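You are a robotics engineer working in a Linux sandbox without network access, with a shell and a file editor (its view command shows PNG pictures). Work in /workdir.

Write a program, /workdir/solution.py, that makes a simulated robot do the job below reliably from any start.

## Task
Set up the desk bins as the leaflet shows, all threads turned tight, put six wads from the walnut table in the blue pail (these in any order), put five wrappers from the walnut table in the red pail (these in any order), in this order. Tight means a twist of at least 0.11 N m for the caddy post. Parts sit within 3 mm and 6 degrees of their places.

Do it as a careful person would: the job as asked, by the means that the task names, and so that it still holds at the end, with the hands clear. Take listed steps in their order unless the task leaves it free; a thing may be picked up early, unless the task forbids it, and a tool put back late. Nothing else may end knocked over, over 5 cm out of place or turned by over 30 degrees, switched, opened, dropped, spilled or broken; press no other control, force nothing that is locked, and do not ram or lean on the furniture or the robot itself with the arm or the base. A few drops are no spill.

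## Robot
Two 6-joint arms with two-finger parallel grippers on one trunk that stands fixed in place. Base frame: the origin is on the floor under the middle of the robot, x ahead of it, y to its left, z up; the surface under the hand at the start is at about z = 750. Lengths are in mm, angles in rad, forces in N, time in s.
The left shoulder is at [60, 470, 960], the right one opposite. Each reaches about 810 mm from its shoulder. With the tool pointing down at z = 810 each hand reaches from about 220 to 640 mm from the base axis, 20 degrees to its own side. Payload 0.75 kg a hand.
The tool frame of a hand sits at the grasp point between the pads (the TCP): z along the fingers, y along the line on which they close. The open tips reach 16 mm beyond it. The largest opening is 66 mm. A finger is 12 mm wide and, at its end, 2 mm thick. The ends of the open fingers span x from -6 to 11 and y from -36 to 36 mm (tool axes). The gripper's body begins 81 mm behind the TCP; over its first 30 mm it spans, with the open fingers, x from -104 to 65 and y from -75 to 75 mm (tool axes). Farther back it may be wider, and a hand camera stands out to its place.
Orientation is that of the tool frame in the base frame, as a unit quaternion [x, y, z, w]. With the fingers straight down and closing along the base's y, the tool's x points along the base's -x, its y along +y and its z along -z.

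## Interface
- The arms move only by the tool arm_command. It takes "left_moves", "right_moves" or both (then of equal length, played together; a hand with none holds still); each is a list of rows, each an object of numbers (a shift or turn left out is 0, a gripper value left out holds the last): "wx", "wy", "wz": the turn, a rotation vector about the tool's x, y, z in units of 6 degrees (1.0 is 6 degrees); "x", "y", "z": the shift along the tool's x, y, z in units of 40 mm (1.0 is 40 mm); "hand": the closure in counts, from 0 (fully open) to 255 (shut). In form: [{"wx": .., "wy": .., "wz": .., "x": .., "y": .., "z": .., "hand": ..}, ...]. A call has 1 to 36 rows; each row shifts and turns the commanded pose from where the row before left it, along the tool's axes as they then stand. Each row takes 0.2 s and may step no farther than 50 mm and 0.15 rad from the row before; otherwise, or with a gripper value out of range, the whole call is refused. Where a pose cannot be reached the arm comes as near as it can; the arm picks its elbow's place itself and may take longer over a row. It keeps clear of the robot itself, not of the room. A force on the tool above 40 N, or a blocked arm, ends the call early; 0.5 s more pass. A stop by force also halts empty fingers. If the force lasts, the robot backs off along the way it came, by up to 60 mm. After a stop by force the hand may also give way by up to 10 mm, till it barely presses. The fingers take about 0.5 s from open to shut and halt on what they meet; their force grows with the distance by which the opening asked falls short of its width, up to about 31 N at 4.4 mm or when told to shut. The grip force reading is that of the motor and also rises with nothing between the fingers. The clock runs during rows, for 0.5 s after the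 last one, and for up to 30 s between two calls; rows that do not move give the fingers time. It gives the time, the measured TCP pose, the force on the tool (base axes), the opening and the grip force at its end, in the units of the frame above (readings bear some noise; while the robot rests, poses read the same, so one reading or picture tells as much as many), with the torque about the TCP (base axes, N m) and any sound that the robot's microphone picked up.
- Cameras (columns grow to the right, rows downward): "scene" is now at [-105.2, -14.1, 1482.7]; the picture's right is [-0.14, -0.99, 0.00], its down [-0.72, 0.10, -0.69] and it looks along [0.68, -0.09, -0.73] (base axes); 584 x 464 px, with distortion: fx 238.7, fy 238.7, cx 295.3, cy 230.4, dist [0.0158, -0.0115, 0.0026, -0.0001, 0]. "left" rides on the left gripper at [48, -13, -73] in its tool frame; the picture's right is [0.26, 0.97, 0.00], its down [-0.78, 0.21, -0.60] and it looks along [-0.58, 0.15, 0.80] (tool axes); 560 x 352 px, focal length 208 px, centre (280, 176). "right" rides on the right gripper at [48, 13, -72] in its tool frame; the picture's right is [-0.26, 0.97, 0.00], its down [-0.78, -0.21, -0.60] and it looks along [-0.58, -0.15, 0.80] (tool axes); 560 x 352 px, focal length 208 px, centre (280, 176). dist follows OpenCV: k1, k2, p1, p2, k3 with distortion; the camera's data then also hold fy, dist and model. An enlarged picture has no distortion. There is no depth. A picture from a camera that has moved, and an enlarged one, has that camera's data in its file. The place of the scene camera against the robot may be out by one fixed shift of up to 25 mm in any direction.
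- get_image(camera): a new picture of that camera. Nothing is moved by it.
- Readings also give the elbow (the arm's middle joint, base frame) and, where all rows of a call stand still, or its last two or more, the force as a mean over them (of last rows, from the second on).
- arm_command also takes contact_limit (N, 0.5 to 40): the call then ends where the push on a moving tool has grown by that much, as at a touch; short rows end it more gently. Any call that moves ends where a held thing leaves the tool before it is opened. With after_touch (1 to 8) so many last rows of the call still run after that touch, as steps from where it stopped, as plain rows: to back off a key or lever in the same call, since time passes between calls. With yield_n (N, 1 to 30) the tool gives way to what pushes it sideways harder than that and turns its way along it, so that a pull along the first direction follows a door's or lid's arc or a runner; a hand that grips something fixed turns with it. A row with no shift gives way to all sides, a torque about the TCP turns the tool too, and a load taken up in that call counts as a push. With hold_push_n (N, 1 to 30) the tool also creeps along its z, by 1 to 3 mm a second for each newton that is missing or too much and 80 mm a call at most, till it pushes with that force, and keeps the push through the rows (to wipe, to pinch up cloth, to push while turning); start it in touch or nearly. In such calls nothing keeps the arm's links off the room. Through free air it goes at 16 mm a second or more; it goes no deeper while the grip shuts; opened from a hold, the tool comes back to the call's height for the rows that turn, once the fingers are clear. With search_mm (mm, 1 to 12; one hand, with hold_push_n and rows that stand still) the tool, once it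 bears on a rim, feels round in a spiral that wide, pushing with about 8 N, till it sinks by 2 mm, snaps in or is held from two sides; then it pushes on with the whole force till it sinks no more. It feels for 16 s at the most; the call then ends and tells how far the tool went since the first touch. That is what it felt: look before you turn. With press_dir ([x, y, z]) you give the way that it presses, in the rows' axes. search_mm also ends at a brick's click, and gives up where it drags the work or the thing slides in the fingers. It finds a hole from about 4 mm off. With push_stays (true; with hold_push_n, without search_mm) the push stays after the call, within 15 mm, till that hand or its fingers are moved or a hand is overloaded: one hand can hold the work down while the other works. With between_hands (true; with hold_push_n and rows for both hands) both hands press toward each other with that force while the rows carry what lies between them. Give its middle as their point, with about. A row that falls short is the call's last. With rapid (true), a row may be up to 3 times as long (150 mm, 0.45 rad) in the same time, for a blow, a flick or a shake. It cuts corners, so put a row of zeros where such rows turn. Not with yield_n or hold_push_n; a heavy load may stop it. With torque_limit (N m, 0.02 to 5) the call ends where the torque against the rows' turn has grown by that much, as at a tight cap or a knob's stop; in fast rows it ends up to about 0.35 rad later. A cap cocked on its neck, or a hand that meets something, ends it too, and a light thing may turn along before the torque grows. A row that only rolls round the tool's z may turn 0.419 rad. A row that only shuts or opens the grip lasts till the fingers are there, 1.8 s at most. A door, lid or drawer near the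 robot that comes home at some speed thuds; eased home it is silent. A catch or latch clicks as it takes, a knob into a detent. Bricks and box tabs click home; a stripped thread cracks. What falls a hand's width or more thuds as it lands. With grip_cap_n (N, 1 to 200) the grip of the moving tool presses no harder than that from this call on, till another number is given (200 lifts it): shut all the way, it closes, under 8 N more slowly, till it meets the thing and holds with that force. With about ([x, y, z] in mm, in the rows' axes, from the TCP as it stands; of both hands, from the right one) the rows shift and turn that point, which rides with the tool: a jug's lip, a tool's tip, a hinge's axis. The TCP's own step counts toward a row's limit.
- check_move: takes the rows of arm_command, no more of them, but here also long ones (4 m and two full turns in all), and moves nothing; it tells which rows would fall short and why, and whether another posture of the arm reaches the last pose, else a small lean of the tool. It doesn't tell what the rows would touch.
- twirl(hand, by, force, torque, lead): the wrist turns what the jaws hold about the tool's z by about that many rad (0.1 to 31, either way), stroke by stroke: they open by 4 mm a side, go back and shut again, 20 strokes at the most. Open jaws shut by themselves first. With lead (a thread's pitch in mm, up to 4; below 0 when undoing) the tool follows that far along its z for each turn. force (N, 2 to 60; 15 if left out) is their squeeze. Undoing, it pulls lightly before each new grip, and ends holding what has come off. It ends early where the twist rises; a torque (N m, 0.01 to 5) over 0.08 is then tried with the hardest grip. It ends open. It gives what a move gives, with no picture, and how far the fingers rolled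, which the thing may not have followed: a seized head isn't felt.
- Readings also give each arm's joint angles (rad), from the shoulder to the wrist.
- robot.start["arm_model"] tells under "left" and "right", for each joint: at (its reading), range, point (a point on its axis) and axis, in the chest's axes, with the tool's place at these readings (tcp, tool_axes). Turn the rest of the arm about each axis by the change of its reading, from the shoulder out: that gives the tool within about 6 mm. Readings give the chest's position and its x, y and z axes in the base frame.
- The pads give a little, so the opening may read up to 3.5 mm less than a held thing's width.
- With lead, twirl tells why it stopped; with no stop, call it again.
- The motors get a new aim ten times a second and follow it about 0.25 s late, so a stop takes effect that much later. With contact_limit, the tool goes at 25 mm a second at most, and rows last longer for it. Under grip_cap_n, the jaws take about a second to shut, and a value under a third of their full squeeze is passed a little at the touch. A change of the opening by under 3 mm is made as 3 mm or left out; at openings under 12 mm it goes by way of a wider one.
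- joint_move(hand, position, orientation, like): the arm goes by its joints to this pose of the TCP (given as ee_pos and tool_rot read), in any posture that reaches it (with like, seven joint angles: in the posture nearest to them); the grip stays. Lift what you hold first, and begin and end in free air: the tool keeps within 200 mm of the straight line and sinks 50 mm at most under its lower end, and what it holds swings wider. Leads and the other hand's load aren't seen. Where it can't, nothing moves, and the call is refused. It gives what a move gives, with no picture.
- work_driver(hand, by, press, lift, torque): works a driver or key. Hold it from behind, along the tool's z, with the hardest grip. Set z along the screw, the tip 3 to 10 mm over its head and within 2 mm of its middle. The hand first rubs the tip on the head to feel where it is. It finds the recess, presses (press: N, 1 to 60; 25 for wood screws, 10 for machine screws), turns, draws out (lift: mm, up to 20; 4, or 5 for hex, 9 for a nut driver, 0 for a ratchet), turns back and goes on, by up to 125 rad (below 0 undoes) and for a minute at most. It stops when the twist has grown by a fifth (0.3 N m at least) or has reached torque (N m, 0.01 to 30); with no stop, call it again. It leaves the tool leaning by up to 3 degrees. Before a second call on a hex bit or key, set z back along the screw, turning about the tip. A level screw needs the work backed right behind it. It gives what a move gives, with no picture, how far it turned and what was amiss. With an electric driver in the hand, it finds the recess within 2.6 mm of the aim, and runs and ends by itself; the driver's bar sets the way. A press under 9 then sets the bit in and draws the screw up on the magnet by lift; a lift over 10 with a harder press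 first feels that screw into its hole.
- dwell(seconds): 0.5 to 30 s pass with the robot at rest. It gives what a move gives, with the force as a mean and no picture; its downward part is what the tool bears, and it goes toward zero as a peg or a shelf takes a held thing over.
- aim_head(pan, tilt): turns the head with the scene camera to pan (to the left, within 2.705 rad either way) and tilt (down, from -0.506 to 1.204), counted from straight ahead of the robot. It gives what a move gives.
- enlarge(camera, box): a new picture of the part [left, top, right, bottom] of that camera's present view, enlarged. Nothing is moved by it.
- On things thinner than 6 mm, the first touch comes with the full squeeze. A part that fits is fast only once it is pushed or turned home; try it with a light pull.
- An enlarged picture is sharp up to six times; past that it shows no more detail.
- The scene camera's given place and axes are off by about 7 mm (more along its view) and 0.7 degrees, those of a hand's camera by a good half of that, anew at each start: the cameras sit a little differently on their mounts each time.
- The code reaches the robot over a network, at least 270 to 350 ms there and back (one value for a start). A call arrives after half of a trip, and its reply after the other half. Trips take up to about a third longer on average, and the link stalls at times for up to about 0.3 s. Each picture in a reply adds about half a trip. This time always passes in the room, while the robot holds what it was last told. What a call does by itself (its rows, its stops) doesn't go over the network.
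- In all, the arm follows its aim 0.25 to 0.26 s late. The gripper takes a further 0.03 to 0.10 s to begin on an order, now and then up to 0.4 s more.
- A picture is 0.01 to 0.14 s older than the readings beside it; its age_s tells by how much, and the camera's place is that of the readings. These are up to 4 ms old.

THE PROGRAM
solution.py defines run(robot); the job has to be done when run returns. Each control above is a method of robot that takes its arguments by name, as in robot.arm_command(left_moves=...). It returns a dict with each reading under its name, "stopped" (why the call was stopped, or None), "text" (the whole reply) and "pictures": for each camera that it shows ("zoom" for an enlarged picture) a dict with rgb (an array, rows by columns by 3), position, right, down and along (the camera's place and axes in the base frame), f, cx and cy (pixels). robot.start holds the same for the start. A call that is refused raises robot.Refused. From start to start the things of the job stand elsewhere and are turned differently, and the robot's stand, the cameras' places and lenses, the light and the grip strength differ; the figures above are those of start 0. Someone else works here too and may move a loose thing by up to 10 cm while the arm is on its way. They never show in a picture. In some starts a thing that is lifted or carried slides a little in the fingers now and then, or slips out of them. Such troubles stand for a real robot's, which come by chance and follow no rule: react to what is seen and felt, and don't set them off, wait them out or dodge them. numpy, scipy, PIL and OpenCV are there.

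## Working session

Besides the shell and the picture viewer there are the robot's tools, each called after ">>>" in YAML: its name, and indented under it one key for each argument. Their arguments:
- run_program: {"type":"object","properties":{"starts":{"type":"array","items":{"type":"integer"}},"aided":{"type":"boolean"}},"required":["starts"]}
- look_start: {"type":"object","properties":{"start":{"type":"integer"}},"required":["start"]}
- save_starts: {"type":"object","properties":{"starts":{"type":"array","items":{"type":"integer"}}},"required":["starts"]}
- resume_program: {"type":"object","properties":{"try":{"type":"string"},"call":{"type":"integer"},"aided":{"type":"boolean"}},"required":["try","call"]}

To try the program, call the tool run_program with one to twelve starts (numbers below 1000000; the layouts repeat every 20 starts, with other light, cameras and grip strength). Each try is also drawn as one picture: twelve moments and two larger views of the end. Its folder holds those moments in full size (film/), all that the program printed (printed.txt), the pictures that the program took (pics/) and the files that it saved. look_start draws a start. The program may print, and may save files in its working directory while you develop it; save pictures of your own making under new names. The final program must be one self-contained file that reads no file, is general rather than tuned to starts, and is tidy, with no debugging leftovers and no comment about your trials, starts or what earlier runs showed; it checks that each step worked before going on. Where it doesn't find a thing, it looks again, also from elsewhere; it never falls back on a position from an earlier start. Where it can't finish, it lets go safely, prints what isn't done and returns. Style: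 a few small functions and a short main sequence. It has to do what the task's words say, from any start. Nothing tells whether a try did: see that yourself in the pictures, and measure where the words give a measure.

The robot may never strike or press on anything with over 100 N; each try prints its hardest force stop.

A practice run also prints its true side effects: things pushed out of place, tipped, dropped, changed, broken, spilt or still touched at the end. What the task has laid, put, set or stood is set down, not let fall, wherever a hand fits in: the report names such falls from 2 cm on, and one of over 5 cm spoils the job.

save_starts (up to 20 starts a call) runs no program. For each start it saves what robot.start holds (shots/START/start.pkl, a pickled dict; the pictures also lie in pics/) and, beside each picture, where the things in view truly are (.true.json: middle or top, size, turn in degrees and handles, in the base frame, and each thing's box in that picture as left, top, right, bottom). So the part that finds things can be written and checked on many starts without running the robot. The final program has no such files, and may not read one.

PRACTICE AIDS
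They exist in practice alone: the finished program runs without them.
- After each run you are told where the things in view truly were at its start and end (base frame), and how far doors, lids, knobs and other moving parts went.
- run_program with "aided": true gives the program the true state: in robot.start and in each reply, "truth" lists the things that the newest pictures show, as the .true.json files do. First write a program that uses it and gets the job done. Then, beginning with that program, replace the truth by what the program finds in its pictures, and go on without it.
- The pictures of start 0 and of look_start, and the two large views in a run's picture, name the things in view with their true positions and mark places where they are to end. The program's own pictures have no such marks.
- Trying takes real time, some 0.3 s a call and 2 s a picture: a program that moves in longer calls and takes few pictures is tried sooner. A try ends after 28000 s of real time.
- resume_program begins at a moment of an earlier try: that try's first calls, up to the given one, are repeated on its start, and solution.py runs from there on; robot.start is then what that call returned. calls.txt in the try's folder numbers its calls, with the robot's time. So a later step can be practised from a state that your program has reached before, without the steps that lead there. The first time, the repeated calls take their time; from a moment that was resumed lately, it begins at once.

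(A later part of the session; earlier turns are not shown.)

>>> run_program:
  starts: [237,238,239,240,241,242,243,244,245,246,247,248]
  aided: false

```text
start 237: the program ran to its end; ended at 105 s after 120 calls; force stops 0; side effects: none; picture: runs/101_start237/film.png
truly, at the start (base frame, mm): bin caddy middle [499.0, 137.0, 765.0], turned -75.0 degrees; blue pail middle [595.0, 380.0, 810.0], turned -86.0 degrees; blue sign middle [477.0, -309.0, 779.0], turned -101.0 degrees; red pail middle [595.0, -105.0, 810.0], turned -90.0 degrees; red sign middle [442.0, -302.0, 779.0], turned -101.0 degrees; caddy post middle [511.0, -315.0, 834.0], turned 79.0 degrees; carrying knob middle [439.0, 532.0, 767.0], turned 95.0 degrees; yellow pail ring middle [553.0, 655.0, 758.0], turned 162.0 degrees; green pail ring middle [620.0, -258.0, 758.0], turned -91.0 degrees; wad middle [477.0, -402.0, 763.0], turned -172.0 degrees; wad middle [422.0, -160.0, 762.0], turned 4.0 degrees; wad middle [376.0, -280.0, 763.0], turned 178.0 degrees; wad middle [559.0, 518.0, 762.0], turned 61.0 degrees; wad middle [360.0, 429.0, 763.0], turned -124.0 degrees; wrapper middle [442.0, 410.0, 760.0], turned -102.0 degrees; red pail top [595.0, -105.0, 754.0], turned -90.0 degrees
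truly, at the end (base frame, mm): bin caddy middle [499.0, 137.0, 765.0], turned -75.0 degrees; blue pail middle [595.0, 380.0, 810.0], turned -86.0 degrees; blue sign middle [477.0, -309.0, 779.0], turned -101.0 degrees; red pail middle [595.0, -105.0, 810.0], turned -90.0 degrees; red sign middle [442.0, -302.0, 779.0], turned -101.0 degrees; caddy post middle [511.0, -315.0, 834.0], turned 79.0 degrees; carrying knob middle [439.0, 532.0, 767.0], turned 95.0 degrees; yellow pail ring middle [553.0, 655.0, 758.0], turned 162.0 degrees; green pail ring middle [620.0, -258.0, 758.0], turned -91.0 degrees; wad middle [477.0, -402.0, 763.0], turned -172.0 degrees; wad middle [422.0, -160.0, 762.0], turned 4.0 degrees; wad middle [376.0, -280.0, 763.0], turned 178.0 degrees; wad middle [559.0, 518.0, 762.0], turned 61.0 degrees; wad middle [360.0, 429.0, 763.0], turned -124.0 degrees; wrapper middle [442.0, 410.0, 760.0], turned -102.0 degrees; red pail top [595.0, -105.0, 754.0], turned -90.0 degrees
Stopped, as the caddy is not to be seen. Not done: find the things; calibrate the arms; bring the caddy within reach; calibrate the arms finely; screw the post tight; set the caddy straight; snap the knob on; put the blue pail in; put the red pail in; turn the owls to the front; lay the yellow ring on; snap the yellow ring home; lay the green ring on; snap the green ring home; check the owls; put the red sign in; put the blue sign in; check the owls again; put wad 1 in the blue pail; put wad 2 in the blue pail; put wad 3 in the blue pail; put wad 4 in the blue pail; put wad 5 in the blue pail; put wad 6 in the blue pail; check for stray wads; put wrapper 1 in the red pail; put wrapper 2 in the red pail; put wrapper 3 in the red pail; put wrapper 4 in the red pail; put wrapper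 5 in the red pail; check for stray wrappers; check the owls a last time

start 238: the program ran to its end; ended at 1620 s after 935 calls; force stops 0; side effects: none; picture: runs/101_start238/film.png
truly, at the start (base frame, mm): bin caddy middle [560.0, -64.0, 765.0], turned -92.0 degrees; blue pail middle [631.0, 233.0, 810.0], turned 83.0 degrees; blue sign middle [445.0, -480.0, 779.0], turned -77.0 degrees; red pail middle [595.0, -305.0, 810.0], turned -90.0 degrees; red sign middle [411.0, -488.0, 779.0], turned -77.0 degrees; caddy post middle [479.0, -472.0, 834.0], turned 103.0 degrees; carrying knob middle [519.0, 252.0, 767.0], turned -67.0 degrees; yellow pail ring middle [620.0, 456.0, 758.0], turned 49.0 degrees; green pail ring middle [597.0, -489.0, 758.0], turned -82.0 degrees; wad middle [426.0, 99.0, 763.0], turned -164.0 degrees; wad middle [433.0, -66.0, 763.0], turned 93.0 degrees; wad middle [362.0, 340.0, 762.0], turned 39.0 degrees; wad middle [283.0, -421.0, 762.0], turned -67.0 degrees; wad middle [298.0, 70.0, 761.0], turned 0.0 degrees; wad middle [481.0, -327.0, 763.0], turned 105.0 degrees; wrapper middle [512.0, 158.0, 760.0], turned 11.0 degrees
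truly, at the end (base frame, mm): bin caddy middle [353.0, -1.0, 765.0], turned -91.0 degrees; blue pail middle [369.0, 78.0, 818.0], turned -90.0 degrees; blue sign middle [293.0, 81.0, 779.0], turned -91.0 degrees; red pail middle [366.0, -81.0, 818.0], turned -89.0 degrees; red sign middle [290.0, -80.0, 779.0], turned -91.0 degrees; caddy post middle [367.0, -1.0, 842.0], turned -139.0 degrees; carrying knob middle [367.0, -1.0, 923.0], turned -98.0 degrees; yellow pail ring middle [369.0, 78.0, 874.0], turned -47.0 degrees; green pail ring middle [366.0, -81.0, 874.0], turned 12.0 degrees; wad middle [373.0, 74.0, 773.0], turned 26.0 degrees; blue pail top [369.0, 78.0, 762.0], turned -90.0 degrees; wad middle [378.0, 108.0, 774.0], turned 157.0 degrees; wad middle [340.0, 93.0, 778.0], turned -129.0 degrees; wad middle [369.0, 46.0, 779.0], turned 24.0 degrees; wrapper middle [364.0, -82.0, 771.0], turned -108.0 degrees; red pail top [366.0, -81.0, 762.0], turned -89.0 degrees

start 239: the program ran to its end; ended at 1641 s after 921 calls; force stops 0; side effects: none; picture: runs/101_start239/film.png
truly, at the start (base frame, mm): bin caddy middle [549.0, -165.0, 765.0], turned -93.0 degrees; blue pail middle [634.0, 78.0, 810.0], turned -163.0 degrees; blue sign middle [445.0, -542.0, 779.0], turned -100.0 degrees; red pail middle [667.0, -406.0, 810.0], turned -78.0 degrees; red sign middle [411.0, -536.0, 779.0], turned -100.0 degrees; caddy post middle [480.0, -548.0, 834.0], turned 80.0 degrees; carrying knob middle [311.0, 253.0, 767.0], turned 12.0 degrees; yellow pail ring middle [720.0, 292.0, 758.0], turned -65.0 degrees; green pail ring middle [664.0, -601.0, 758.0], turned -129.0 degrees; wad middle [353.0, -372.0, 762.0], turned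 125.0 degrees; wad middle [346.0, -266.0, 763.0], turned -19.0 degrees; wad middle [337.0, -587.0, 763.0], turned -158.0 degrees; wad middle [490.0, 124.0, 762.0], turned -113.0 degrees; wad middle [415.0, -152.0, 763.0], turned -15.0 degrees; wrapper middle [348.0, -488.0, 760.0], turned 87.0 degrees; wrapper middle [371.0, 91.0, 760.0], turned 103.0 degrees
truly, at the end (base frame, mm): bin caddy middle [350.0, -5.0, 765.0], turned -90.0 degrees; blue pail middle [367.0, 75.0, 818.0], turned -89.0 degrees; blue sign middle [290.0, 76.0, 779.0], turned -91.0 degrees; red pail middle [364.0, -84.0, 818.0], turned -92.0 degrees; red sign middle [289.0, -84.0, 779.0], turned -91.0 degrees; caddy post middle [364.0, -5.0, 842.0], turned -91.0 degrees; carrying knob middle [364.0, -5.0, 923.0], turned 71.0 degrees; yellow pail ring middle [367.0, 75.0, 874.0], turned -127.0 degrees; green pail ring middle [364.0, -84.0, 874.0], turned -37.0 degrees; wad middle [367.0, 78.0, 775.0], turned -66.0 degrees; blue pail top [367.0, 75.0, 762.0], turned -89.0 degrees; wad middle [347.0, 52.0, 777.0], turned 130.0 degrees; wad middle [371.0, 109.0, 782.0], turned -9.0 degrees; wad middle [369.0, 70.0, 797.0], turned 179.0 degrees; wad middle [398.0, 89.0, 784.0], turned 126.0 degrees; wrapper middle [376.0, -50.0, 777.0], turned -24.0 degrees

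start 240: the program ran to its end; ended at 1702 s after 977 calls; force stops 0; side effects: none; picture: runs/101_start240/film.png
truly, at the start (base frame, mm): bin caddy middle [580.0, -99.0, 765.0], turned -88.0 degrees; blue pail middle [664.0, 139.0, 810.0], turned 90.0 degrees; blue sign middle [516.0, -536.0, 779.0], turned -112.0 degrees; red pail middle [629.0, -343.0, 810.0], turned 171.0 degrees; red sign middle [484.0, -523.0, 779.0], turned -112.0 degrees; caddy post middle [549.0, -549.0, 834.0], turned 68.0 degrees; carrying knob middle [599.0, 267.0, 767.0], turned -85.0 degrees; yellow pail ring middle [749.0, 300.0, 758.0], turned -24.0 degrees; green pail ring middle [684.0, -509.0, 758.0], turned 98.0 degrees; wad middle [388.0, -365.0, 763.0], turned -69.0 degrees; wad middle [368.0, 16.0, 763.0], turned -30.0 degrees; wad middle [478.0, -347.0, 763.0], turned -31.0 degrees; wad middle [297.0, -339.0, 762.0], turned -31.0 degrees; wad middle [430.0, 150.0, 761.0], turned -76.0 degrees; wad middle [348.0, 145.0, 762.0], turned 12.0 degrees; wrapper middle [702.0, -218.0, 760.0], turned 90.0 degrees
truly, at the end (base frame, mm): bin caddy middle [353.0, 10.0, 765.0], turned -94.0 degrees; blue pail middle [371.0, 90.0, 818.0], turned -94.0 degrees; blue sign middle [298.0, 93.0, 779.0], turned -93.0 degrees; red pail middle [359.0, -71.0, 818.0], turned -93.0 degrees; red sign middle [287.0, -65.0, 779.0], turned -94.0 degrees; caddy post middle [367.0, 9.0, 842.0], turned 164.0 degrees; carrying knob middle [367.0, 9.0, 923.0], turned -149.0 degrees; yellow pail ring middle [371.0, 90.0, 874.0], turned -27.0 degrees; green pail ring middle [359.0, -71.0, 874.0], turned -177.0 degrees; wad middle [381.0, 63.0, 779.0], turned 29.0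 degrees; blue pail top [371.0, 90.0, 762.0], turned -94.0 degrees; wad middle [337.0, 87.0, 778.0], turned 98.0 degrees; wad middle [369.0, 89.0, 773.0], turned 52.0 degrees; wad middle [402.0, 105.0, 779.0], turned 125.0 degrees; wrapper middle [354.0, -59.0, 771.0], turned 47.0 degrees; red pail top [359.0, -71.0, 762.0], turned -93.0 degrees

start 241: the program ran to its end; ended at 1819 s after 1058 calls; force stops 1, the hardest at 40 N; side effects: none; picture: runs/101_start241/film.png
truly, at the start (base frame, mm): bin caddy middle [630.0, -90.0, 765.0], turned -87.0 degrees; blue pail middle [647.0, 147.0, 810.0], turned 8.0 degrees; blue sign middle [505.0, -569.0, 779.0], turned -84.0 degrees; red pail middle [661.0, -368.0, 810.0], turned 101.0 degrees; red sign middle [470.0, -573.0, 779.0], turned -84.0 degrees; caddy post middle [540.0, -565.0, 834.0], turned 96.0 degrees; carrying knob middle [424.0, 258.0, 767.0], turned 85.0 degrees; yellow pail ring middle [739.0, 331.0, 758.0], turned -157.0 degrees; green pail ring middle [768.0, -543.0, 758.0], turned 145.0 degrees; wad middle [474.0, -65.0, 763.0], turned -36.0 degrees; wad middle [375.0, -2.0, 763.0], turned 25.0 degrees; wad middle [491.0, -144.0, 762.0], turned 149.0 degrees; wad middle [420.0, 357.0, 761.0], turned -63.0 degrees; wad middle [477.0, -444.0, 763.0], turned -166.0 degrees; wad middle [394.0, -548.0, 762.0], turned 8.0 degrees; wrapper middle [467.0, 175.0, 760.0], turned 178.0 degrees
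truly, at the end (base frame, mm): bin caddy middle [334.0, 4.0, 765.0], turned -89.0 degrees; blue pail middle [346.0, 86.0, 818.0], turned -89.0 degrees; blue sign middle [272.0, 83.0, 779.0], turned -89.0 degrees; red pail middle [348.0, -75.0, 818.0], turned -89.0 degrees; red sign middle [273.0, -76.0, 779.0], turned -89.0 degrees; caddy post middle [348.0, 4.0, 842.0], turned 17.0 degrees; carrying knob middle [348.0, 4.0, 923.0], turned 85.0 degrees; yellow pail ring middle [346.0, 86.0, 874.0], turned -152.0 degrees; green pail ring middle [348.0, -75.0, 874.0], turned 176.0 degrees; wad middle [350.0, 118.0, 779.0], turned 5.0 degrees; blue pail top [346.0, 86.0, 762.0], turned -89.0 degrees; wad middle [319.0, 66.0, 779.0], turned -43.0 degrees; wad middle [356.0, 54.0, 776.0], turned -164.0 degrees; wad middle [356.0, 83.0, 798.0], turned -82.0 degrees; wrapper middle [357.0, -71.0, 772.0], turned 37.0 degrees; red pail top [348.0, -75.0, 762.0], turned -89.0 degrees

start 242: the program ran to its end; ended at 1564 s after 890 calls; force stops 0; side effects: none; picture: runs/101_start242/film.png
truly, at the start (base frame, mm): bin caddy middle [536.0, -160.0, 765.0], turned -90.0 degrees; blue pail middle [643.0, 78.0, 810.0], turned 6.0 degrees; blue sign middle [452.0, -562.0, 779.0], turned -86.0 degrees; red pail middle [632.0, -402.0, 810.0], turned -87.0 degrees; red sign middle [417.0, -565.0, 779.0], turned -86.0 degrees; caddy post middle [486.0, -560.0, 834.0], turned 94.0 degrees; carrying knob middle [436.0, 371.0, 767.0], turned 7.0 degrees; yellow pail ring middle [583.0, 230.0, 758.0], turned -84.0 degrees; green pail ring middle [702.0, -593.0, 758.0], turned -126.0 degrees; wad middle [516.0, 385.0, 761.0], turned 166.0 degrees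; wad middle [309.0, -569.0, 762.0], turned 166.0 degrees; wad middle [694.0, -207.0, 763.0], turned 60.0 degrees; wad middle [309.0, 269.0, 762.0], turned 42.0 degrees; wad middle [429.0, 57.0, 763.0], turned 92.0 degrees; wad middle [506.0, -373.0, 763.0], turned -177.0 degrees; wrapper middle [321.0, -173.0, 760.0], turned 150.0 degrees
truly, at the end (base frame, mm): bin caddy middle [340.0, -2.0, 765.0], turned -93.0 degrees; blue pail middle [359.0, 79.0, 818.0], turned -94.0 degrees; blue sign middle [282.0, 81.0, 779.0], turned -93.0 degrees; red pail middle [352.0, -83.0, 818.0], turned -91.0 degrees; red sign middle [275.0, -78.0, 779.0], turned -93.0 degrees; caddy post middle [354.0, -2.0, 842.0], turned 28.0 degrees; carrying knob middle [354.0, -2.0, 923.0], turned 5.0 degrees; yellow pail ring middle [359.0, 79.0, 874.0], turned -116.0 degrees; green pail ring middle [352.0, -83.0, 874.0], turned -36.0 degrees; wad middle [364.0, 47.0, 778.0], turned 32.0 degrees; blue pail top [359.0, 79.0, 762.0], turned -94.0 degrees; wad middle [353.0, 76.0, 774.0], turned 30.0 degrees; wad middle [361.0, 75.0, 795.0], turned -167.0 degrees; wad middle [391.0, 89.0, 778.0], turned 108.0 degrees; wad middle [336.0, 100.0, 778.0], turned -151.0 degrees; wad middle [369.0, 110.0, 797.0], turned -22.0 degrees

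start 243: the program ran to its end; ended at 1539 s after 868 calls; force stops 0; side effects: none; picture: runs/101_start243/film.png
truly, at the start (base frame, mm): bin caddy middle [616.0, 103.0, 765.0], turned -85.0 degrees; blue pail middle [640.0, 370.0, 810.0], turned -84.0 degrees; blue sign middle [485.0, -315.0, 779.0], turned -90.0 degrees; red pail middle [687.0, -163.0, 810.0], turned -101.0 degrees; red sign middle [450.0, -315.0, 779.0], turned -90.0 degrees; caddy post middle [520.0, -315.0, 834.0], turned 90.0 degrees; carrying knob middle [576.0, 491.0, 767.0], turned -90.0 degrees; yellow pail ring middle [767.0, 570.0, 758.0], turned -134.0 degrees; green pail ring middle [687.0, -332.0, 758.0], turned -107.0 degrees; wad middle [535.0, 302.0, 763.0], turned -100.0 degrees; wad middle [294.0, 55.0, 763.0], turned 72.0 degrees; wad middle [569.0, -139.0, 763.0], turned -7.0 degrees; wad middle [387.0, 314.0, 762.0], turned 172.0 degrees; wad middle [435.0, 398.0, 761.0], turned -159.0 degrees; wad middle [274.0, -313.0, 762.0], turned -61.0 degrees; wrapper middle [448.0, 513.0, 760.0], turned -126.0 degrees
truly, at the end (base frame, mm): bin caddy middle [346.0, 0.0, 765.0], turned -91.0 degrees; blue pail middle [360.0, 80.0, 818.0], turned -92.0 degrees; blue sign middle [287.0, 80.0, 779.0], turned -91.0 degrees; red pail middle [357.0, -82.0, 818.0], turned -93.0 degrees; red sign middle [283.0, -79.0, 779.0], turned -91.0 degrees; caddy post middle [360.0, 0.0, 842.0], turned -171.0 degrees; carrying knob middle [360.0, 0.0, 923.0], turned -92.0 degrees; yellow pail ring middle [360.0, 80.0, 874.0], turned 134.0 degrees; green pail ring middle [357.0, -82.0, 874.0], turned -50.0 degrees; wad middle [354.0, 112.0, 778.0], turned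 -161.0 degrees; blue pail top [360.0, 80.0, 762.0], turned -92.0 degrees; wad middle [357.0, 74.0, 798.0], turned 70.0 degrees; wad middle [356.0, 53.0, 773.0], turned -146.0 degrees; wad middle [367.0, 84.0, 777.0], turned -169.0 degrees; wad middle [328.0, 80.0, 778.0], turned -88.0 degrees; wad middle [390.0, 65.0, 782.0], turned 45.0 degrees

start 244: the program ran to its end; ended at 1513 s after 864 calls; force stops 0; side effects: none; picture: runs/101_start244/film.png
truly, at the start (base frame, mm): bin caddy middle [576.0, -62.0, 765.0], turned 78.0 degrees; blue pail middle [616.0, 179.0, 810.0], turned -95.0 degrees; blue sign middle [469.0, -429.0, 779.0], turned -90.0 degrees; red pail middle [603.0, -310.0, 810.0], turned -94.0 degrees; red sign middle [434.0, -429.0, 779.0], turned -90.0 degrees; caddy post middle [504.0, -429.0, 834.0], turned 90.0 degrees; carrying knob middle [520.0, 459.0, 767.0], turned 32.0 degrees; yellow pail ring middle [763.0, 373.0, 758.0], turned -18.0 degrees; green pail ring middle [718.0, -512.0, 758.0], turned 29.0 degrees; wad middle [495.0, 191.0, 762.0], turned -63.0 degrees; wad middle [411.0, -18.0, 761.0], turned 5.0 degrees; wad middle [346.0, -344.0, 762.0], turned -51.0 degrees; wad middle [265.0, -23.0, 763.0], turned -37.0 degrees; wad middle [388.0, 165.0, 763.0], turned -158.0 degrees; wad middle [466.0, -323.0, 763.0], turned 141.0 degrees; wrapper middle [393.0, -113.0, 760.0], turned 159.0 degrees
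truly, at the end (base frame, mm): bin caddy middle [341.0, 1.0, 765.0], turned -89.0 degrees; blue pail middle [353.0, 81.0, 818.0], turned -87.0 degrees; blue sign middle [278.0, 82.0, 779.0], turned -89.0 degrees; red pail middle [355.0, -78.0, 818.0], turned -87.0 degrees; red sign middle [280.0, -79.0, 779.0], turned -89.0 degrees; caddy post middle [355.0, 2.0, 842.0], turned 166.0 degrees; carrying knob middle [355.0, 2.0, 923.0], turned -58.0 degrees; yellow pail ring middle [353.0, 81.0, 874.0], turned -15.0 degrees; green pail ring middle [355.0, -78.0, 874.0], turned 118.0 degrees; blue pail top [353.0, 81.0, 762.0], turned -87.0 degrees; wad middle [345.0, 83.0, 795.0], turned 173.0 degrees; wad middle [333.0, 58.0, 777.0], turned 168.0 degrees; wad middle [357.0, 84.0, 774.0], turned -152.0 degrees; wad middle [362.0, 90.0, 818.0], turned 93.0 degrees; wrapper middle [363.0, -87.0, 791.0], turned -130.0 degrees; red pail top [355.0, -78.0, 762.0], turned -87.0 degrees

start 245: the program ran to its end; ended at 1638 s after 961 calls; force stops 0; side effects: none; picture: runs/101_start245/film.png
truly, at the start (base frame, mm): bin caddy middle [514.0, 153.0, 765.0], turned -85.0 degrees; blue pail middle [627.0, 412.0, 810.0], turned -114.0 degrees; blue sign middle [378.0, -298.0, 779.0], turned -112.0 degrees; red pail middle [602.0, -98.0, 810.0], turned -178.0 degrees; red sign middle [345.0, -285.0, 779.0], turned -112.0 degrees; caddy post middle [410.0, -311.0, 834.0], turned 68.0 degrees; carrying knob middle [511.0, 458.0, 767.0], turned -2.0 degrees; yellow pail ring middle [669.0, 641.0, 758.0], turned 74.0 degrees; green pail ring middle [730.0, -355.0, 758.0], turned 54.0 degrees; wad middle [424.0, 503.0, 761.0], turned 179.0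 degrees; wad middle [683.0, 131.0, 763.0], turned -179.0 degrees; wad middle [301.0, -116.0, 763.0], turned -57.0 degrees; wad middle [409.0, -102.0, 762.0], turned -87.0 degrees; wad middle [374.0, 84.0, 763.0], turned -53.0 degrees; wad middle [280.0, 174.0, 762.0], turned 161.0 degrees; wrapper middle [727.0, -218.0, 760.0], turned 16.0 degrees
truly, at the end (base frame, mm): bin caddy middle [332.0, -15.0, 765.0], turned -91.0 degrees; blue pail middle [350.0, 65.0, 818.0], turned -92.0 degrees; blue sign middle [273.0, 66.0, 779.0], turned -91.0 degrees; red pail middle [344.0, -94.0, 818.0], turned -90.0 degrees; red sign middle [269.0, -94.0, 779.0], turned -91.0 degrees; caddy post middle [346.0, -15.0, 842.0], turned -42.0 degrees; carrying knob middle [346.0, -15.0, 923.0], turned -93.0 degrees; yellow pail ring middle [350.0, 65.0, 874.0], turned -48.0 degrees; green pail ring middle [344.0, -94.0, 874.0], turned 140.0 degrees; wad middle [374.0, 81.0, 777.0], turned 138.0 degrees; wad middle [345.0, 73.0, 796.0], turned -20.0 degrees; wad middle [348.0, 28.0, 778.0], turned 176.0 degrees; wad middle [376.0, 42.0, 792.0], turned -150.0 degrees; wrapper middle [344.0, -110.0, 787.0], turned -87.0 degrees; wrapper middle [338.0, -73.0, 789.0], turned 110.0 degrees; wrapper middle [309.0, -104.0, 781.0], turned 100.0 degrees

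start 246: the program ran to its end; ended at 1365 s after 778 calls; force stops 0; side effects: none; picture: runs/101_start246/film.png
truly, at the start (base frame, mm): bin caddy middle [537.0, -57.0, 765.0], turned -89.0 degrees; blue pail middle [599.0, 182.0, 810.0], turned -94.0 degrees; blue sign middle [424.0, -507.0, 779.0], turned -109.0 degrees; red pail middle [665.0, -346.0, 810.0], turned -93.0 degrees; red sign middle [391.0, -496.0, 779.0], turned -109.0 degrees; caddy post middle [457.0, -518.0, 834.0], turned 71.0 degrees; carrying knob middle [568.0, 295.0, 767.0], turned 88.0 degrees; yellow pail ring middle [615.0, 452.0, 758.0], turned 149.0 degrees; green pail ring middle [673.0, -549.0, 758.0], turned -168.0 degrees; wad middle [673.0, -131.0, 762.0], turned 105.0 degrees; wad middle [409.0, -277.0, 762.0], turned -145.0 degrees; wad middle [305.0, -287.0, 763.0], turned 164.0 degrees; wad middle [346.0, 339.0, 763.0], turned -81.0 degrees; wad middle [272.0, 10.0, 761.0], turned 76.0 degrees; wad middle [320.0, -168.0, 763.0], turned 167.0 degrees; wrapper middle [361.0, 130.0, 760.0], turned -18.0 degrees
truly, at the end (base frame, mm): bin caddy middle [346.0, -1.0, 765.0], turned -91.0 degrees; blue pail middle [362.0, 79.0, 818.0], turned -91.0 degrees; blue sign middle [287.0, 81.0, 779.0], turned -91.0 degrees; red pail middle [358.0, -83.0, 818.0], turned -93.0 degrees; red sign middle [284.0, -78.0, 779.0], turned -91.0 degrees; caddy post middle [360.0, -1.0, 842.0], turned -156.0 degrees; carrying knob middle [360.0, -1.0, 923.0], turned 50.0 degrees; yellow pail ring middle [362.0, 79.0, 874.0], turned 85.0 degrees; green pail ring middle [358.0, -83.0, 874.0], turned -84.0 degrees; wad middle [361.0, 84.0, 773.0], turned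 -139.0 degrees; blue pail top [362.0, 79.0, 762.0], turned -91.0 degrees; wad middle [368.0, 46.0, 775.0], turned -172.0 degrees; wad middle [329.0, 72.0, 778.0], turned 105.0 degrees; wad middle [388.0, 71.0, 785.0], turned 28.0 degrees; wad middle [380.0, 106.0, 785.0], turned -42.0 degrees; wrapper middle [347.0, -104.0, 780.0], turned -27.0 degrees

start 247: the program ran to its end; ended at 1705 s after 963 calls; force stops 0; side effects: none; picture: runs/101_start247/film.png
truly, at the start (base frame, mm): bin caddy middle [610.0, -118.0, 765.0], turned -90.0 degrees; blue pail middle [613.0, 124.0, 810.0], turned -83.0 degrees; blue sign middle [416.0, -510.0, 779.0], turned -65.0 degrees; red pail middle [559.0, -351.0, 810.0], turned 179.0 degrees; red sign middle [384.0, -525.0, 779.0], turned -65.0 degrees; caddy post middle [448.0, -496.0, 834.0], turned 115.0 degrees; carrying knob middle [292.0, -17.0, 767.0], turned 162.0 degrees; yellow pail ring middle [744.0, 297.0, 758.0], turned 163.0 degrees; green pail ring middle [685.0, -541.0, 758.0], turned 146.0 degrees; wad middle [371.0, 25.0, 763.0], turned 140.0 degrees; wad middle [422.0, 138.0, 763.0], turned -146.0 degrees; wad middle [310.0, -293.0, 763.0], turned 75.0 degrees; wad middle [392.0, 293.0, 762.0], turned -84.0 degrees; wad middle [489.0, 64.0, 761.0], turned -12.0 degrees; wad middle [439.0, -302.0, 762.0], turned -151.0 degrees; wrapper middle [459.0, -159.0, 760.0], turned -77.0 degrees
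truly, at the end (base frame, mm): bin caddy middle [345.0, -2.0, 765.0], turned -91.0 degrees; blue pail middle [361.0, 76.0, 818.0], turned -89.0 degrees; blue sign middle [286.0, 79.0, 779.0], turned -91.0 degrees; red pail middle [355.0, -83.0, 818.0], turned -92.0 degrees; red sign middle [282.0, -80.0, 779.0], turned -92.0 degrees; caddy post middle [359.0, -2.0, 842.0], turned 54.0 degrees; carrying knob middle [359.0, -2.0, 923.0], turned 85.0 degrees; yellow pail ring middle [361.0, 76.0, 874.0], turned 165.0 degrees; green pail ring middle [355.0, -83.0, 874.0], turned -124.0 degrees; wad middle [363.0, 42.0, 779.0], turned -173.0 degrees; blue pail top [361.0, 76.0, 762.0], turned -89.0 degrees; wad middle [346.0, 106.0, 778.0], turned -146.0 degrees; wad middle [364.0, 74.0, 773.0], turned -43.0 degrees; wad middle [349.0, 77.0, 797.0], turned -71.0 degrees; wad middle [383.0, 95.0, 780.0], turned -160.0 degrees; wad middle [331.0, 63.0, 777.0], turned 93.0 degrees

start 248: the program ran to its end; ended at 1531 s after 883 calls; force stops 1, the hardest at 40 N; side effects: none; picture: runs/101_start248/film.png
truly, at the start (base frame, mm): bin caddy middle [543.0, 66.0, 765.0], turned -92.0 degrees; blue pail middle [627.0, 370.0, 810.0], turned -75.0 degrees; blue sign middle [508.0, -359.0, 779.0], turned -100.0 degrees; red pail middle [672.0, -171.0, 810.0], turned -88.0 degrees; red sign middle [473.0, -353.0, 779.0], turned -100.0 degrees; caddy post middle [542.0, -365.0, 834.0], turned 80.0 degrees; carrying knob middle [519.0, 256.0, 767.0], turned 97.0 degrees; yellow pail ring middle [689.0, 575.0, 758.0], turned -68.0 degrees; green pail ring middle [709.0, -332.0, 758.0], turned -171.0 degrees; wad middle [349.0, -28.0,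 763.0], turned -51.0 degrees; wad middle [314.0, -171.0, 762.0], turned 49.0 degrees; wad middle [385.0, 81.0, 762.0], turned -55.0 degrees; wad middle [440.0, 399.0, 761.0], turned -155.0 degrees; wad middle [677.0, 164.0, 763.0], turned -98.0 degrees; wad middle [451.0, -194.0, 763.0], turned -12.0 degrees; wrapper middle [415.0, 254.0, 760.0], turned -86.0 degrees
truly, at the end (base frame, mm): bin caddy middle [333.0, -7.0, 765.0], turned -92.0 degrees; blue pail middle [350.0, 73.0, 818.0], turned -93.0 degrees; blue sign middle [275.0, 75.0, 779.0], turned -92.0 degrees; red pail middle [343.0, -88.0, 818.0], turned -94.0 degrees; red sign middle [270.0, -84.0, 779.0], turned -92.0 degrees; caddy post middle [347.0, -8.0, 842.0], turned 53.0 degrees; carrying knob middle [347.0, -8.0, 923.0], turned 34.0 degrees; yellow pail ring middle [350.0, 73.0, 874.0], turned -161.0 degrees; green pail ring middle [343.0, -88.0, 874.0], turned -173.0 degrees; wad middle [382.0, 65.0, 778.0], turned 77.0 degrees; wad middle [346.0, 100.0, 777.0], turned 14.0 degrees; wad middle [361.0, 104.0, 803.0], turned 77.0 degrees; wad middle [355.0, 73.0, 797.0], turned -142.0 degrees; wad middle [315.0, 77.0, 783.0], turned 97.0 degrees; wrapper middle [320.0, -107.0, 804.0], turned -71.0 degrees; red pail top [343.0, -88.0, 762.0], turned -94.0 degrees
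```

```bash
cd /workdir && python3 dev/tables.py 101; cp /tmp/m.png /tmp/tables101.png; head -c 1500 runs/101_start237/printed.txt; echo; head -60 runs/101_start237/calls.txt | cut -c1-160; for s in 238 239 240 241 242 243 244 245 246 247 248; do echo "== $s"; cut -c1-200 runs/101_start$s/printed.txt; done
```

```text
Stopped, as the caddy is not to be seen. Not done: find the things; calibrate the arms; bring the caddy within reach; calibrate the arms finely; screw the post tight; set the caddy straight; snap the knob on; put the blue pail in; put the red pail in; turn the owls to the front; lay the yellow ring on; snap the yellow ring home; lay the green ring on; snap the green ring home; check the owls; put the red sign in; put the blue sign in; check the owls again; put wad 1 in the blue pail; put wad 2 in the blue pail; put wad 3 in the blue pail; put wad 4 in the blue pail; put wad 5 in the blue pail; put wad 6 in the blue pail; check for stray wads; put wrapper 1 in the red pail; put wrapper 2 in the red pail; put wrapper 3 in the red pail; put wrapper 4 in the red pail; put wrapper 5 in the red pail; check for stray wrappers; check the owls a last time

1 2.2 s arm_command
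2 3.2 s joint_move
3 6.9 s arm_command
4 7.9 s joint_move
5 9.4 s aim_head
6 9.7 s get_image
7 10.2 s enlarge
8 10.7 s enlarge
9 11.2 s enlarge
10 11.8 s enlarge
11 13.2 s arm_command
12 14.3 s joint_move
13 15.4 s arm_command
14 16.4 s joint_move
15 17.7 s aim_head
16 18.1 s get_image
17 18.6 s enlarge
18 19.1 s enlarge
19 19.6 s enlarge
20 20.2 s enlarge
21 21.7 s arm_command
22 22.8 s joint_move
23 24.0 s arm_command
24 25.0 s joint_move
25 26.4 s aim_head
26 26.7 s get_image
27 27.2 s enlarge
28 27.8 s enlarge
29 28.4 s enlarge
30 29.0 s enlarge
31 30.3 s arm_command
32 31.4 s joint_move
33 32.5 s arm_command
34 33.6 s joint_move
35 35.0 s aim_head
36 35.4 s get_image
37 35.8 s enlarge
38 36.4 s enlarge
39 36.8 s enlarge
40 37.4 s enlarge
41 38.8 s arm_command
42 39.8 s joint_move
43 41.1 s arm_command
44 42.2 s joint_move
45 43.5 s aim_head
46 43.9 s get_image
47 44.4 s enlarge
48 44.9 s enlarge
49 45.4 s enlarge
50 46.0 s enlarge
51 47.3 s arm_command
52 48.4 s joint_move
53 49.4 s arm_command
54 50.5 s joint_move
55 51.9 s aim_head
56 52.2 s get_image
57 52.8 s enlarge
58 53.3 s enlarge
59 53.8 s enlarge
60 54.4 s enlarge
== 238
== 239
== 240
== 241
== 242
== 243
== 244
== 245
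== 246
== 247
== 248
```

```bash
cd /workdir && cat src/50_bench.py src/75_caddy.py src/90_main.py
```

```text
# ---------------------------------------------------------------- what is where on the table

LOOSE = (BLUE_PAIL, RED_PAIL, YELLOW_RING, GREEN_RING, KNOB, RED_SIGN, BLUE_SIGN, POST)
IN_RACK = {POST: slide(0, 35, RACK_FLOOR), BLUE_SIGN: slide(z=RACK_FLOOR), RED_SIGN: slide(0, -35, RACK_FLOOR)}


class Bench:
    """The robot, and the poses of all things as they were last seen."""

    def __init__(self, robot):
        self.robot = robot
        self.left, self.right = self.arms = Arm(robot, 'left'), Arm(robot, 'right')
        self.poses, self.mounted = {}, set()
        self.wide = self.map = None
        self.decoys = []  # places where the table only looks like litter from afar
        self.failures, self.chance = 0, np.random.default_rng(0)
        self.leaflet = np.array([[TABLE_X[1], -100], [TABLE_X[1], 100], [TABLE_X[1] + 50, 0]])

    def vary(self, spread, count):
        """Random numbers that grow with the failures of the present step, so that no try repeats the last."""
        return self.chance.normal(0, spread * min(self.failures, 3), count)

    def aim_head(self):
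        self.robot.aim_head(pan=0, tilt=0.85)
        picture = self.robot.get_image(camera='scene')['pictures']['scene']
        self.wide = View(picture, camera_pose(picture))

    def scene_view(self, picture):
        view = View(picture, self.wide.pose)
        for arm in self.arms:
            arm.hide(view, whole_arm=True)
        return view

    def look(self, points, margin=4):
        """An enlarged view of these points from the scene camera."""
        return self.scene_view(zoom(self.robot, 'scene', self.wide, self.wide.project(points), margin))

    def overview(self):
        pixels = self.wide.project(block(TABLE_X, TABLE_Y, (TABLE, TABLE + 20)))
        (left, top), (right, bottom) = np.clip([pixels.min(0), pixels.max(0)], 0, self.wide.rgb.shape[1::-1])
        cuts = np.linspace(left, right, 4)
        tiles = [zoom(self.robot, 'scene', self.wide, np.array([[a, top - 6], [b, bottom]]), 3) for a, b in zip(cuts, cuts[1:])]
        return self.scene_view(stitch(tiles))

    def place_caddy(self, pose):
        self.poses[CADDY] = on_table(*pose[:2, 3], yaw_of(pose))
        self.poses.update({part: self.poses[CADDY] @ SEATS[part] for part in self.mounted})

    def shape(self, part):
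        """The part as it shows now."""
        if part is CADDY:
            return assembly(self.mounted)
        if RING_OF.get(part) in self.mounted:
            part_to_ring = inverse(SEATS[part]) @ SEATS[RING_OF[part]]
            pieces = part.pieces + [piece.moved(part_to_ring) for piece in RING_OF[part].pieces]
            return replace(part, pieces=pieces, sunk=hidden_foot(part))
        return replace(part, sunk=hidden_foot(part)) if part in self.mounted else part

    def find_caddy(self, view, spread=ON_TABLE):
        """The caddy's pose: near where it was, or else where its blue and its red side show."""
        shape = self.shape(CADDY)
        sides = (blobs(view, view.mask(part.colour), TABLE + (75 if part in self.mounted else PLATE), 900) for part in PAILS)
        guesses = [on_table(*(blue + red)[:2] / 2, np.arctan2(*(red - blue)[1::-1])) @ slide(y=-WELL_Y)
                   for blue, red in itertools.product(*sides) if abs(np.linalg.norm((red - blue)[:2]) - 2 * WELL_X) < 25]
        best, best_share = None, 0.4
        for guess in (self.poses.get(CADDY), search(view, shape, guesses, 20)[1]):
            if guess is not None and best_share < 0.6:
                pose, share = fit([(self.look(apply(guess, shape.corners)), shape)], guess, spread, (10, 7, 4, 2) * 2 + (1.2, 1.2))
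                if share > best_share:
                    best, best_share = pose, share
        if best is None:
            raise Trouble('the caddy is not to be seen')
        return best

    def find(self, part, view):
        """The pose of a loose part wherever the view shows it; or None."""
        if part is POST and RACK in self.poses:  # there its outline is enough, whatever tint the light gives it
            pose, share = fit([(view, in_any_colour(part))], self.poses[RACK] @ IN_RACK[part], ON_TABLE)
            if share > 0.65:
                return on_table(*pose[:2, 3], 0, RACK_FLOOR)
        lift = RACK_FLOOR if part.sunk else 0
        seeds = blobs(view, view.mask(part.colour), TABLE + lift + (part.height + part.sunk) / 2, 250)
        seeds = seeds[depth_in(self.leaflet, seeds[:, :2]) < 30]  # the leaflet has drawings of the parts
        seeds = [seed for seed in seeds if TABLE_X[0] < seed[0] < TABLE_X[1] and TABLE_Y[0] < seed[1] < TABLE_Y[1]]
        found = [search(view, part, [on_table(*seed[:2], yaw, lift) for yaw in part.yaws], part.radius + 20) for seed in seeds]
        if part in IN_RACK and RACK in self.poses:  # a pale part may give no patch
            found.append((0.3, self.poses[RACK] @ IN_RACK[part]))
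        least = 0.45 - 0.07 * min(self.failures, 4)  # a hand's camera will check a doubtful match
        right, left = self.map.sides if self.map else TABLE_Y
        for _, guess in sorted((hit for hit in found if hit[0] > 0.25), key=lambda hit: (not right < hit[1][1, 3] < left, -hit[0])):
            pose, share = fit([(view, part)], guess, ON_TABLE)
            if least - 0.15 < share < 0.55:
                pose, share = fit([(self.look(apply(pose, part.corners), 8), part)], pose, ON_TABLE)
            if share > least:
                return pose
        return None

    def survey(self):
        """Looks at the whole table and finds the loose parts and the litter anew, but for what an arm hides."""
        view = self.overview()
        caddy = self.find_caddy(view)
        self.poses = {part: pose for part, pose in self.poses.items() if part not in (self.left.load, self.right.load)
                      and (part in (CADDY, RACK) or (view.silhouette(part, pose) & view.hidden).any())}
        self.place_caddy(caddy)
        self.note_parts(view)
        if self.racked_signs():  # what else belongs in the rack may be hidden there
            self.poses.update({part: self.poses[RACK] @ IN_RACK[part] for part in self.missing() if part in IN_RACK})
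        self.map = TableMap(view, TABLE_X, TABLE_Y, self.poses, whole_table=True)
        self.leaflet = cv2.convexHull(np.vstack([self.leaflet, self.map.leaflet()]).astype(np.float32))[:, 0]
        self.note_litter(self.map, self.decoys)

    def note_parts(self, view):
        """Seeks the loose parts that are missing; each known part's colours are first taken out of the view."""
        for part in (*self.kit(), *self.missing()):
            pose = self.poses[part] if part in self.poses else self.find(part, view)
            if pose is not None and part is not RACK:
                self.poses[part] = pose
                area = cv2.dilate(view.silhouette(part, pose, above=part.sunk), disc(5))
                for colour in {piece.colour for piece in part.pieces}:
                    view.mask(colour)[area > 0] = 0
            for sign in self.racked_signs():
                self.poses[RACK] = self.poses[sign] @ inverse(IN_RACK[sign])

    def note_litter(self, table_map, passed_over=()):
        known = [*passed_over, *(self.poses[piece] for piece in self.litter('wad', 'wrapper'))]
        for name, pose in table_map.litter(self.leaflet):
            if TABLE_X[0] < pose[0, 3] < TABLE_X[1] - 60 and all(distance(pose, other) > 38 for other in known):
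                self.poses[scrap(name)] = pose

    def missing(self):
        return [part for part in LOOSE if part not in (*self.poses, *self.mounted, self.left.load, self.right.load)]

    def racked_signs(self):
        return [sign for sign in SIGNS if sign in self.poses and sign not in self.mounted]

    def kit(self):
        return {part: pose for part, pose in self.poses.items() if part in (CADDY, RACK, *LOOSE)}

    def room(self, changes=()):
        """The room as it is, or with some things elsewhere or, for None, gone."""
        changes = dict(changes)
        if CADDY in changes:
            changes.update({part: None if changes[CADDY] is None else changes[CADDY] @ SEATS[part] for part in self.mounted})
        return Room({part: pose for part, pose in {**self.poses, **changes}.items() if pose is not None}, self.leaflet)

    def arm_for(self, part):
        return self.left if part in (KNOB, BLUE_PAIL, YELLOW_RING) or part.name == 'wad' else self.right

    def litter(self, *names):
        return [part for part in self.poses if part.name in names]


# ---------------------------------------------------------------- bringing the caddy within reach of both arms

WORK_X, WORK_YAW, TURNING_X = 346.0, -90 * DEG, 400.0
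BODY_X = 256.0  # by its own readings, the robot lets a hand with a sign come no nearer to its body
BY_BOTH_WELLS = Grips(from_above(slide(0, WELL_Y, 28) @ spin(Z, np.pi / 2), LEANS[2:-2]), 66, (50, 60))
WELL_WALLS = slide([[-WELL_X], [WELL_X]], WELL_Y) @ all_round(54.5, 0)
BY_ONE_WALL = Grips(resting(from_above(WELL_WALLS) @ MID_PAD, 0, PLATE + 5), 26, (2.5, 10))
BY_ONE_WALL.drawbacks = np.linalg.norm(BY_ONE_WALL.poses[:, :2, 3], axis=1) / 40
FOOTPRINT = box_points((-150, 150), (-74, 74), (10, 25))


def room_for_signs(bench, caddy):
    """How much nearer than at this pose the caddy could stand, for both hands still to get to the signs' slots."""
    angles = [arm.angles_for(caddy @ SEATS[sign] @ sign_grips(-arm.sign).poses[0]) for arm, sign in zip(bench.arms, SIGNS)]
    return (bench.left.shoulder @ joint_frames(np.array(angles))[-1])[:, 0, 3].min() - BODY_X


def workplace(bench):
    """The caddy's place: as far ahead as the signs need, as far right as the right hand needs to stand upright over the post."""
    ahead = WORK_X + max(16 - room_for_signs(bench, on_table(WORK_X, 0, WORK_YAW)), 0)
    places = on_table(ahead, np.arange(0, -61, -5), WORK_YAW)
    elbow = bench.right.angles_for(places @ SEATS[POST] @ GRIPS['post'].upright().poses[0] @ slide(z=-HEADROOM))[:, 2]
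    return places[np.argmax(np.minimum(elbow, 0.62))]


def turn_to_go(pose):
    return wrap(WORK_YAW - yaw_of(pose))


def caddy_lane(pose, goal):
    """The outline of the ground that the caddy will cross, and that the hands need beside it."""
    areas = [apply(pose, FOOTPRINT * [1.1, 1, 1]), apply(goal, FOOTPRINT * [1.25, 1.2, 1])]
    if abs(turn_to_go(pose)) > 35 * DEG:
        areas.append(circle(180, 0, TURNING_X))
    return cv2.convexHull(np.vstack(areas)[:, :2].astype(np.float32))[:, 0]


def clear_lane(bench):
    """Moves the small things out of the caddy's way as far as it can, each to the side of the arm that will need it."""
    lane = caddy_lane(bench.poses[CADDY], workplace(bench))
    behind = bench.poses[CADDY][0, 3] + 40
    for _ in range(20):
        in_way = [part for part, pose in bench.poses.items() if part is not CADDY and part is not RACK and not part.sunk
                  and depth_in(lane, pose[None, :2, 3])[0] > -min(part.radius, 30) and pose[0, 3] < behind]
        if not (any(move_aside(bench, part, lane, wanted) for wanted in (True, False) for part in in_way)
                or any(rake_free(bench, part) for part in in_way if part not in LOOSE)):
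            return


def move_aside(bench, part, lane, to_its_side):
    arm = bench.arm_for(part)
    spots = free_spots(bench, part, np.array([330, 330 * arm.sign]) if to_its_side else bench.poses[part][:2, 3], lane)
    return shift_to(bench, part, spots[in_easy_reach(arm, spots)] if to_its_side else spots, lambda place: True)


def next_stages(pose, goal):
    """Where the caddy might go next and by which grips, the best first."""
    x, y, yaw, turn = pose[0, 3], pose[1, 3], yaw_of(pose), turn_to_go(pose)
    if abs(turn) < 35 * DEG:
        yield goal, BY_BOTH_WELLS
        if x < TURNING_X + 40:
            yield goal, BY_ONE_WALL
    else:
        for grips, share in itertools.product((BY_BOTH_WELLS, BY_ONE_WALL), (1, 0.5)):
            if x < TURNING_X + 40:
                yield on_table(TURNING_X, 0, yaw + share * np.clip(turn, -100 * DEG, 100 * DEG)), grips
        yield on_table(TURNING_X, 0, yaw), BY_BOTH_WELLS
    for grips, step, share in itertools.product((BY_BOTH_WELLS, BY_ONE_WALL), (130, 70), (1, 0.4)):
        if x > TURNING_X + 20:
            yield on_table(max(x - step, TURNING_X), y * share, yaw), grips
    yield on_table(x + 15, y + np.sign(y) * 40, yaw), BY_ONE_WALL


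def drag_once(bench):
    """Takes the caddy a stage on; litter that could not be cleared is pushed along if there is no way past it."""
    for passed_over in ((CADDY,), (CADDY, *bench.litter('wad', 'wrapper'))):
        others = bench.room(dict.fromkeys(passed_over))
        for goal, grips in next_stages(bench.poses[CADDY], workplace(bench)):
            if stays_clear(others, between(bench.poses[CADDY], goal), FOOTPRINT) and lead_to(bench, CADDY, grips, goal):
                return bench.place_caddy(bench.poses[CADDY])
    raise Trouble('there is no way to draw the caddy nearer')


def fetch_caddy(bench, slack):
    for _ in range(8):
        look_round(bench)
        off = abs(change_between(bench.poses[CADDY], workplace(bench)))
        if (off < slack * np.array([7, 12, 1, 1, 1, 5 * DEG])).all() and room_for_signs(bench, bench.poses[CADDY]) > 0:
            return
        clear_lane(bench)
        drag_once(bench)
    raise Trouble('the caddy does not come to its place')


# ---------------------------------------------------------------- the job

TRIES = 12
SETBACKS = (Trouble, LookupError, ValueError, cv2.error)  # the latter three where a thing or a picture is not as expected


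def recover(bench):
    """Feels what the hands still hold, takes them aside and looks at the table anew.

    A part that has failed twice in the same grip is set down, to be taken afresh; so is a ring at once, as it tips in the fingers.
    """
    for arm in bench.arms:
        if arm.load and arm.grip(0) < grips_of(arm.load).widths[0]:
            arm.load = None
        if arm.load not in (None, CADDY, *bench.mounted):
            travel(bench, arm, arm.home)
    look_round(bench)
    for arm in bench.arms:
        if arm.load not in (None, CADDY, *bench.mounted) and not arm.load.sunk and (bench.failures % 3 == 2 or arm.load in RINGS):
            put_aside(bench, arm)


def attempt(bench, step, *arguments):
    for bench.failures in range(TRIES):
        try:
            if bench.failures and bench.map:
                recover(bench)
            return step(bench, *arguments)
        except (*SETBACKS, bench.robot.Refused) as trouble:
            last = trouble
    raise Trouble(last)


def withdraw(bench):
    """Sets down what the hands still hold and takes them clear."""
    for bench.failures, arm in itertools.product(range(4), bench.arms):
        with contextlib.suppress(*SETBACKS, bench.robot.Refused):
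            if arm.load is CADDY or arm.load in bench.mounted:
                release(bench, arm, grips_of(arm.load).opening)
            elif arm.load:
                put_aside(bench, arm)
    with contextlib.suppress(*SETBACKS, bench.robot.Refused):
        park(bench)


STEPS = (('find the things', get_ready),
         ('calibrate the arms', calibrate_arms, 4, 60),
         ('bring the caddy within reach', fetch_caddy, 1),
         ('calibrate the arms finely', calibrate_arms, 9, 40),
         ('screw the post tight', screw_post),
         ('set the caddy straight', fetch_caddy, 2),
         ('snap the knob on', mount, KNOB, snap_knob),
         ('put the blue pail in', mount, BLUE_PAIL, stand_pail),
         ('put the red pail in', mount, RED_PAIL, stand_pail),
         ('turn the owls to the front', owls_to_front, 2.5 * DEG),
         ('lay the yellow ring on', mount, YELLOW_RING, lay_ring),
         ('snap the yellow ring home', press_ring, YELLOW_RING),
         ('lay the green ring on', mount, GREEN_RING, lay_ring),
         ('snap the green ring home', press_ring, GREEN_RING),
         ('check the owls', owls_to_front, 3.5 * DEG),
         ('put the red sign in', mount, RED_SIGN, slot_sign),
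         ('put the blue sign in', mount, BLUE_SIGN, slot_sign),
         ('check the owls again', owls_to_front, 4 * DEG),
         *((f'put wad {k + 1} in the blue pail', bin_piece, 'wad', BLUE_PAIL) for k in range(6)),
         ('check for stray wads', bin_strays, 'wad', BLUE_PAIL),
         *((f'put wrapper {k + 1} in the red pail', bin_piece, 'wrapper', RED_PAIL) for k in range(5)),
         ('check for stray wrappers', bin_strays, 'wrapper', RED_PAIL),
         ('check the owls a last time', owls_to_front, 4 * DEG))


def run(robot):
    bench = Bench(robot)
    for number, (_, step, *arguments) in enumerate(STEPS):
        try:
            attempt(bench, step, *arguments)
        except Trouble as trouble:
            print(f'Stopped, as {trouble}. Not done:', '; '.join(name for name, *_ in STEPS[number:]))
            break
    withdraw(bench)
```

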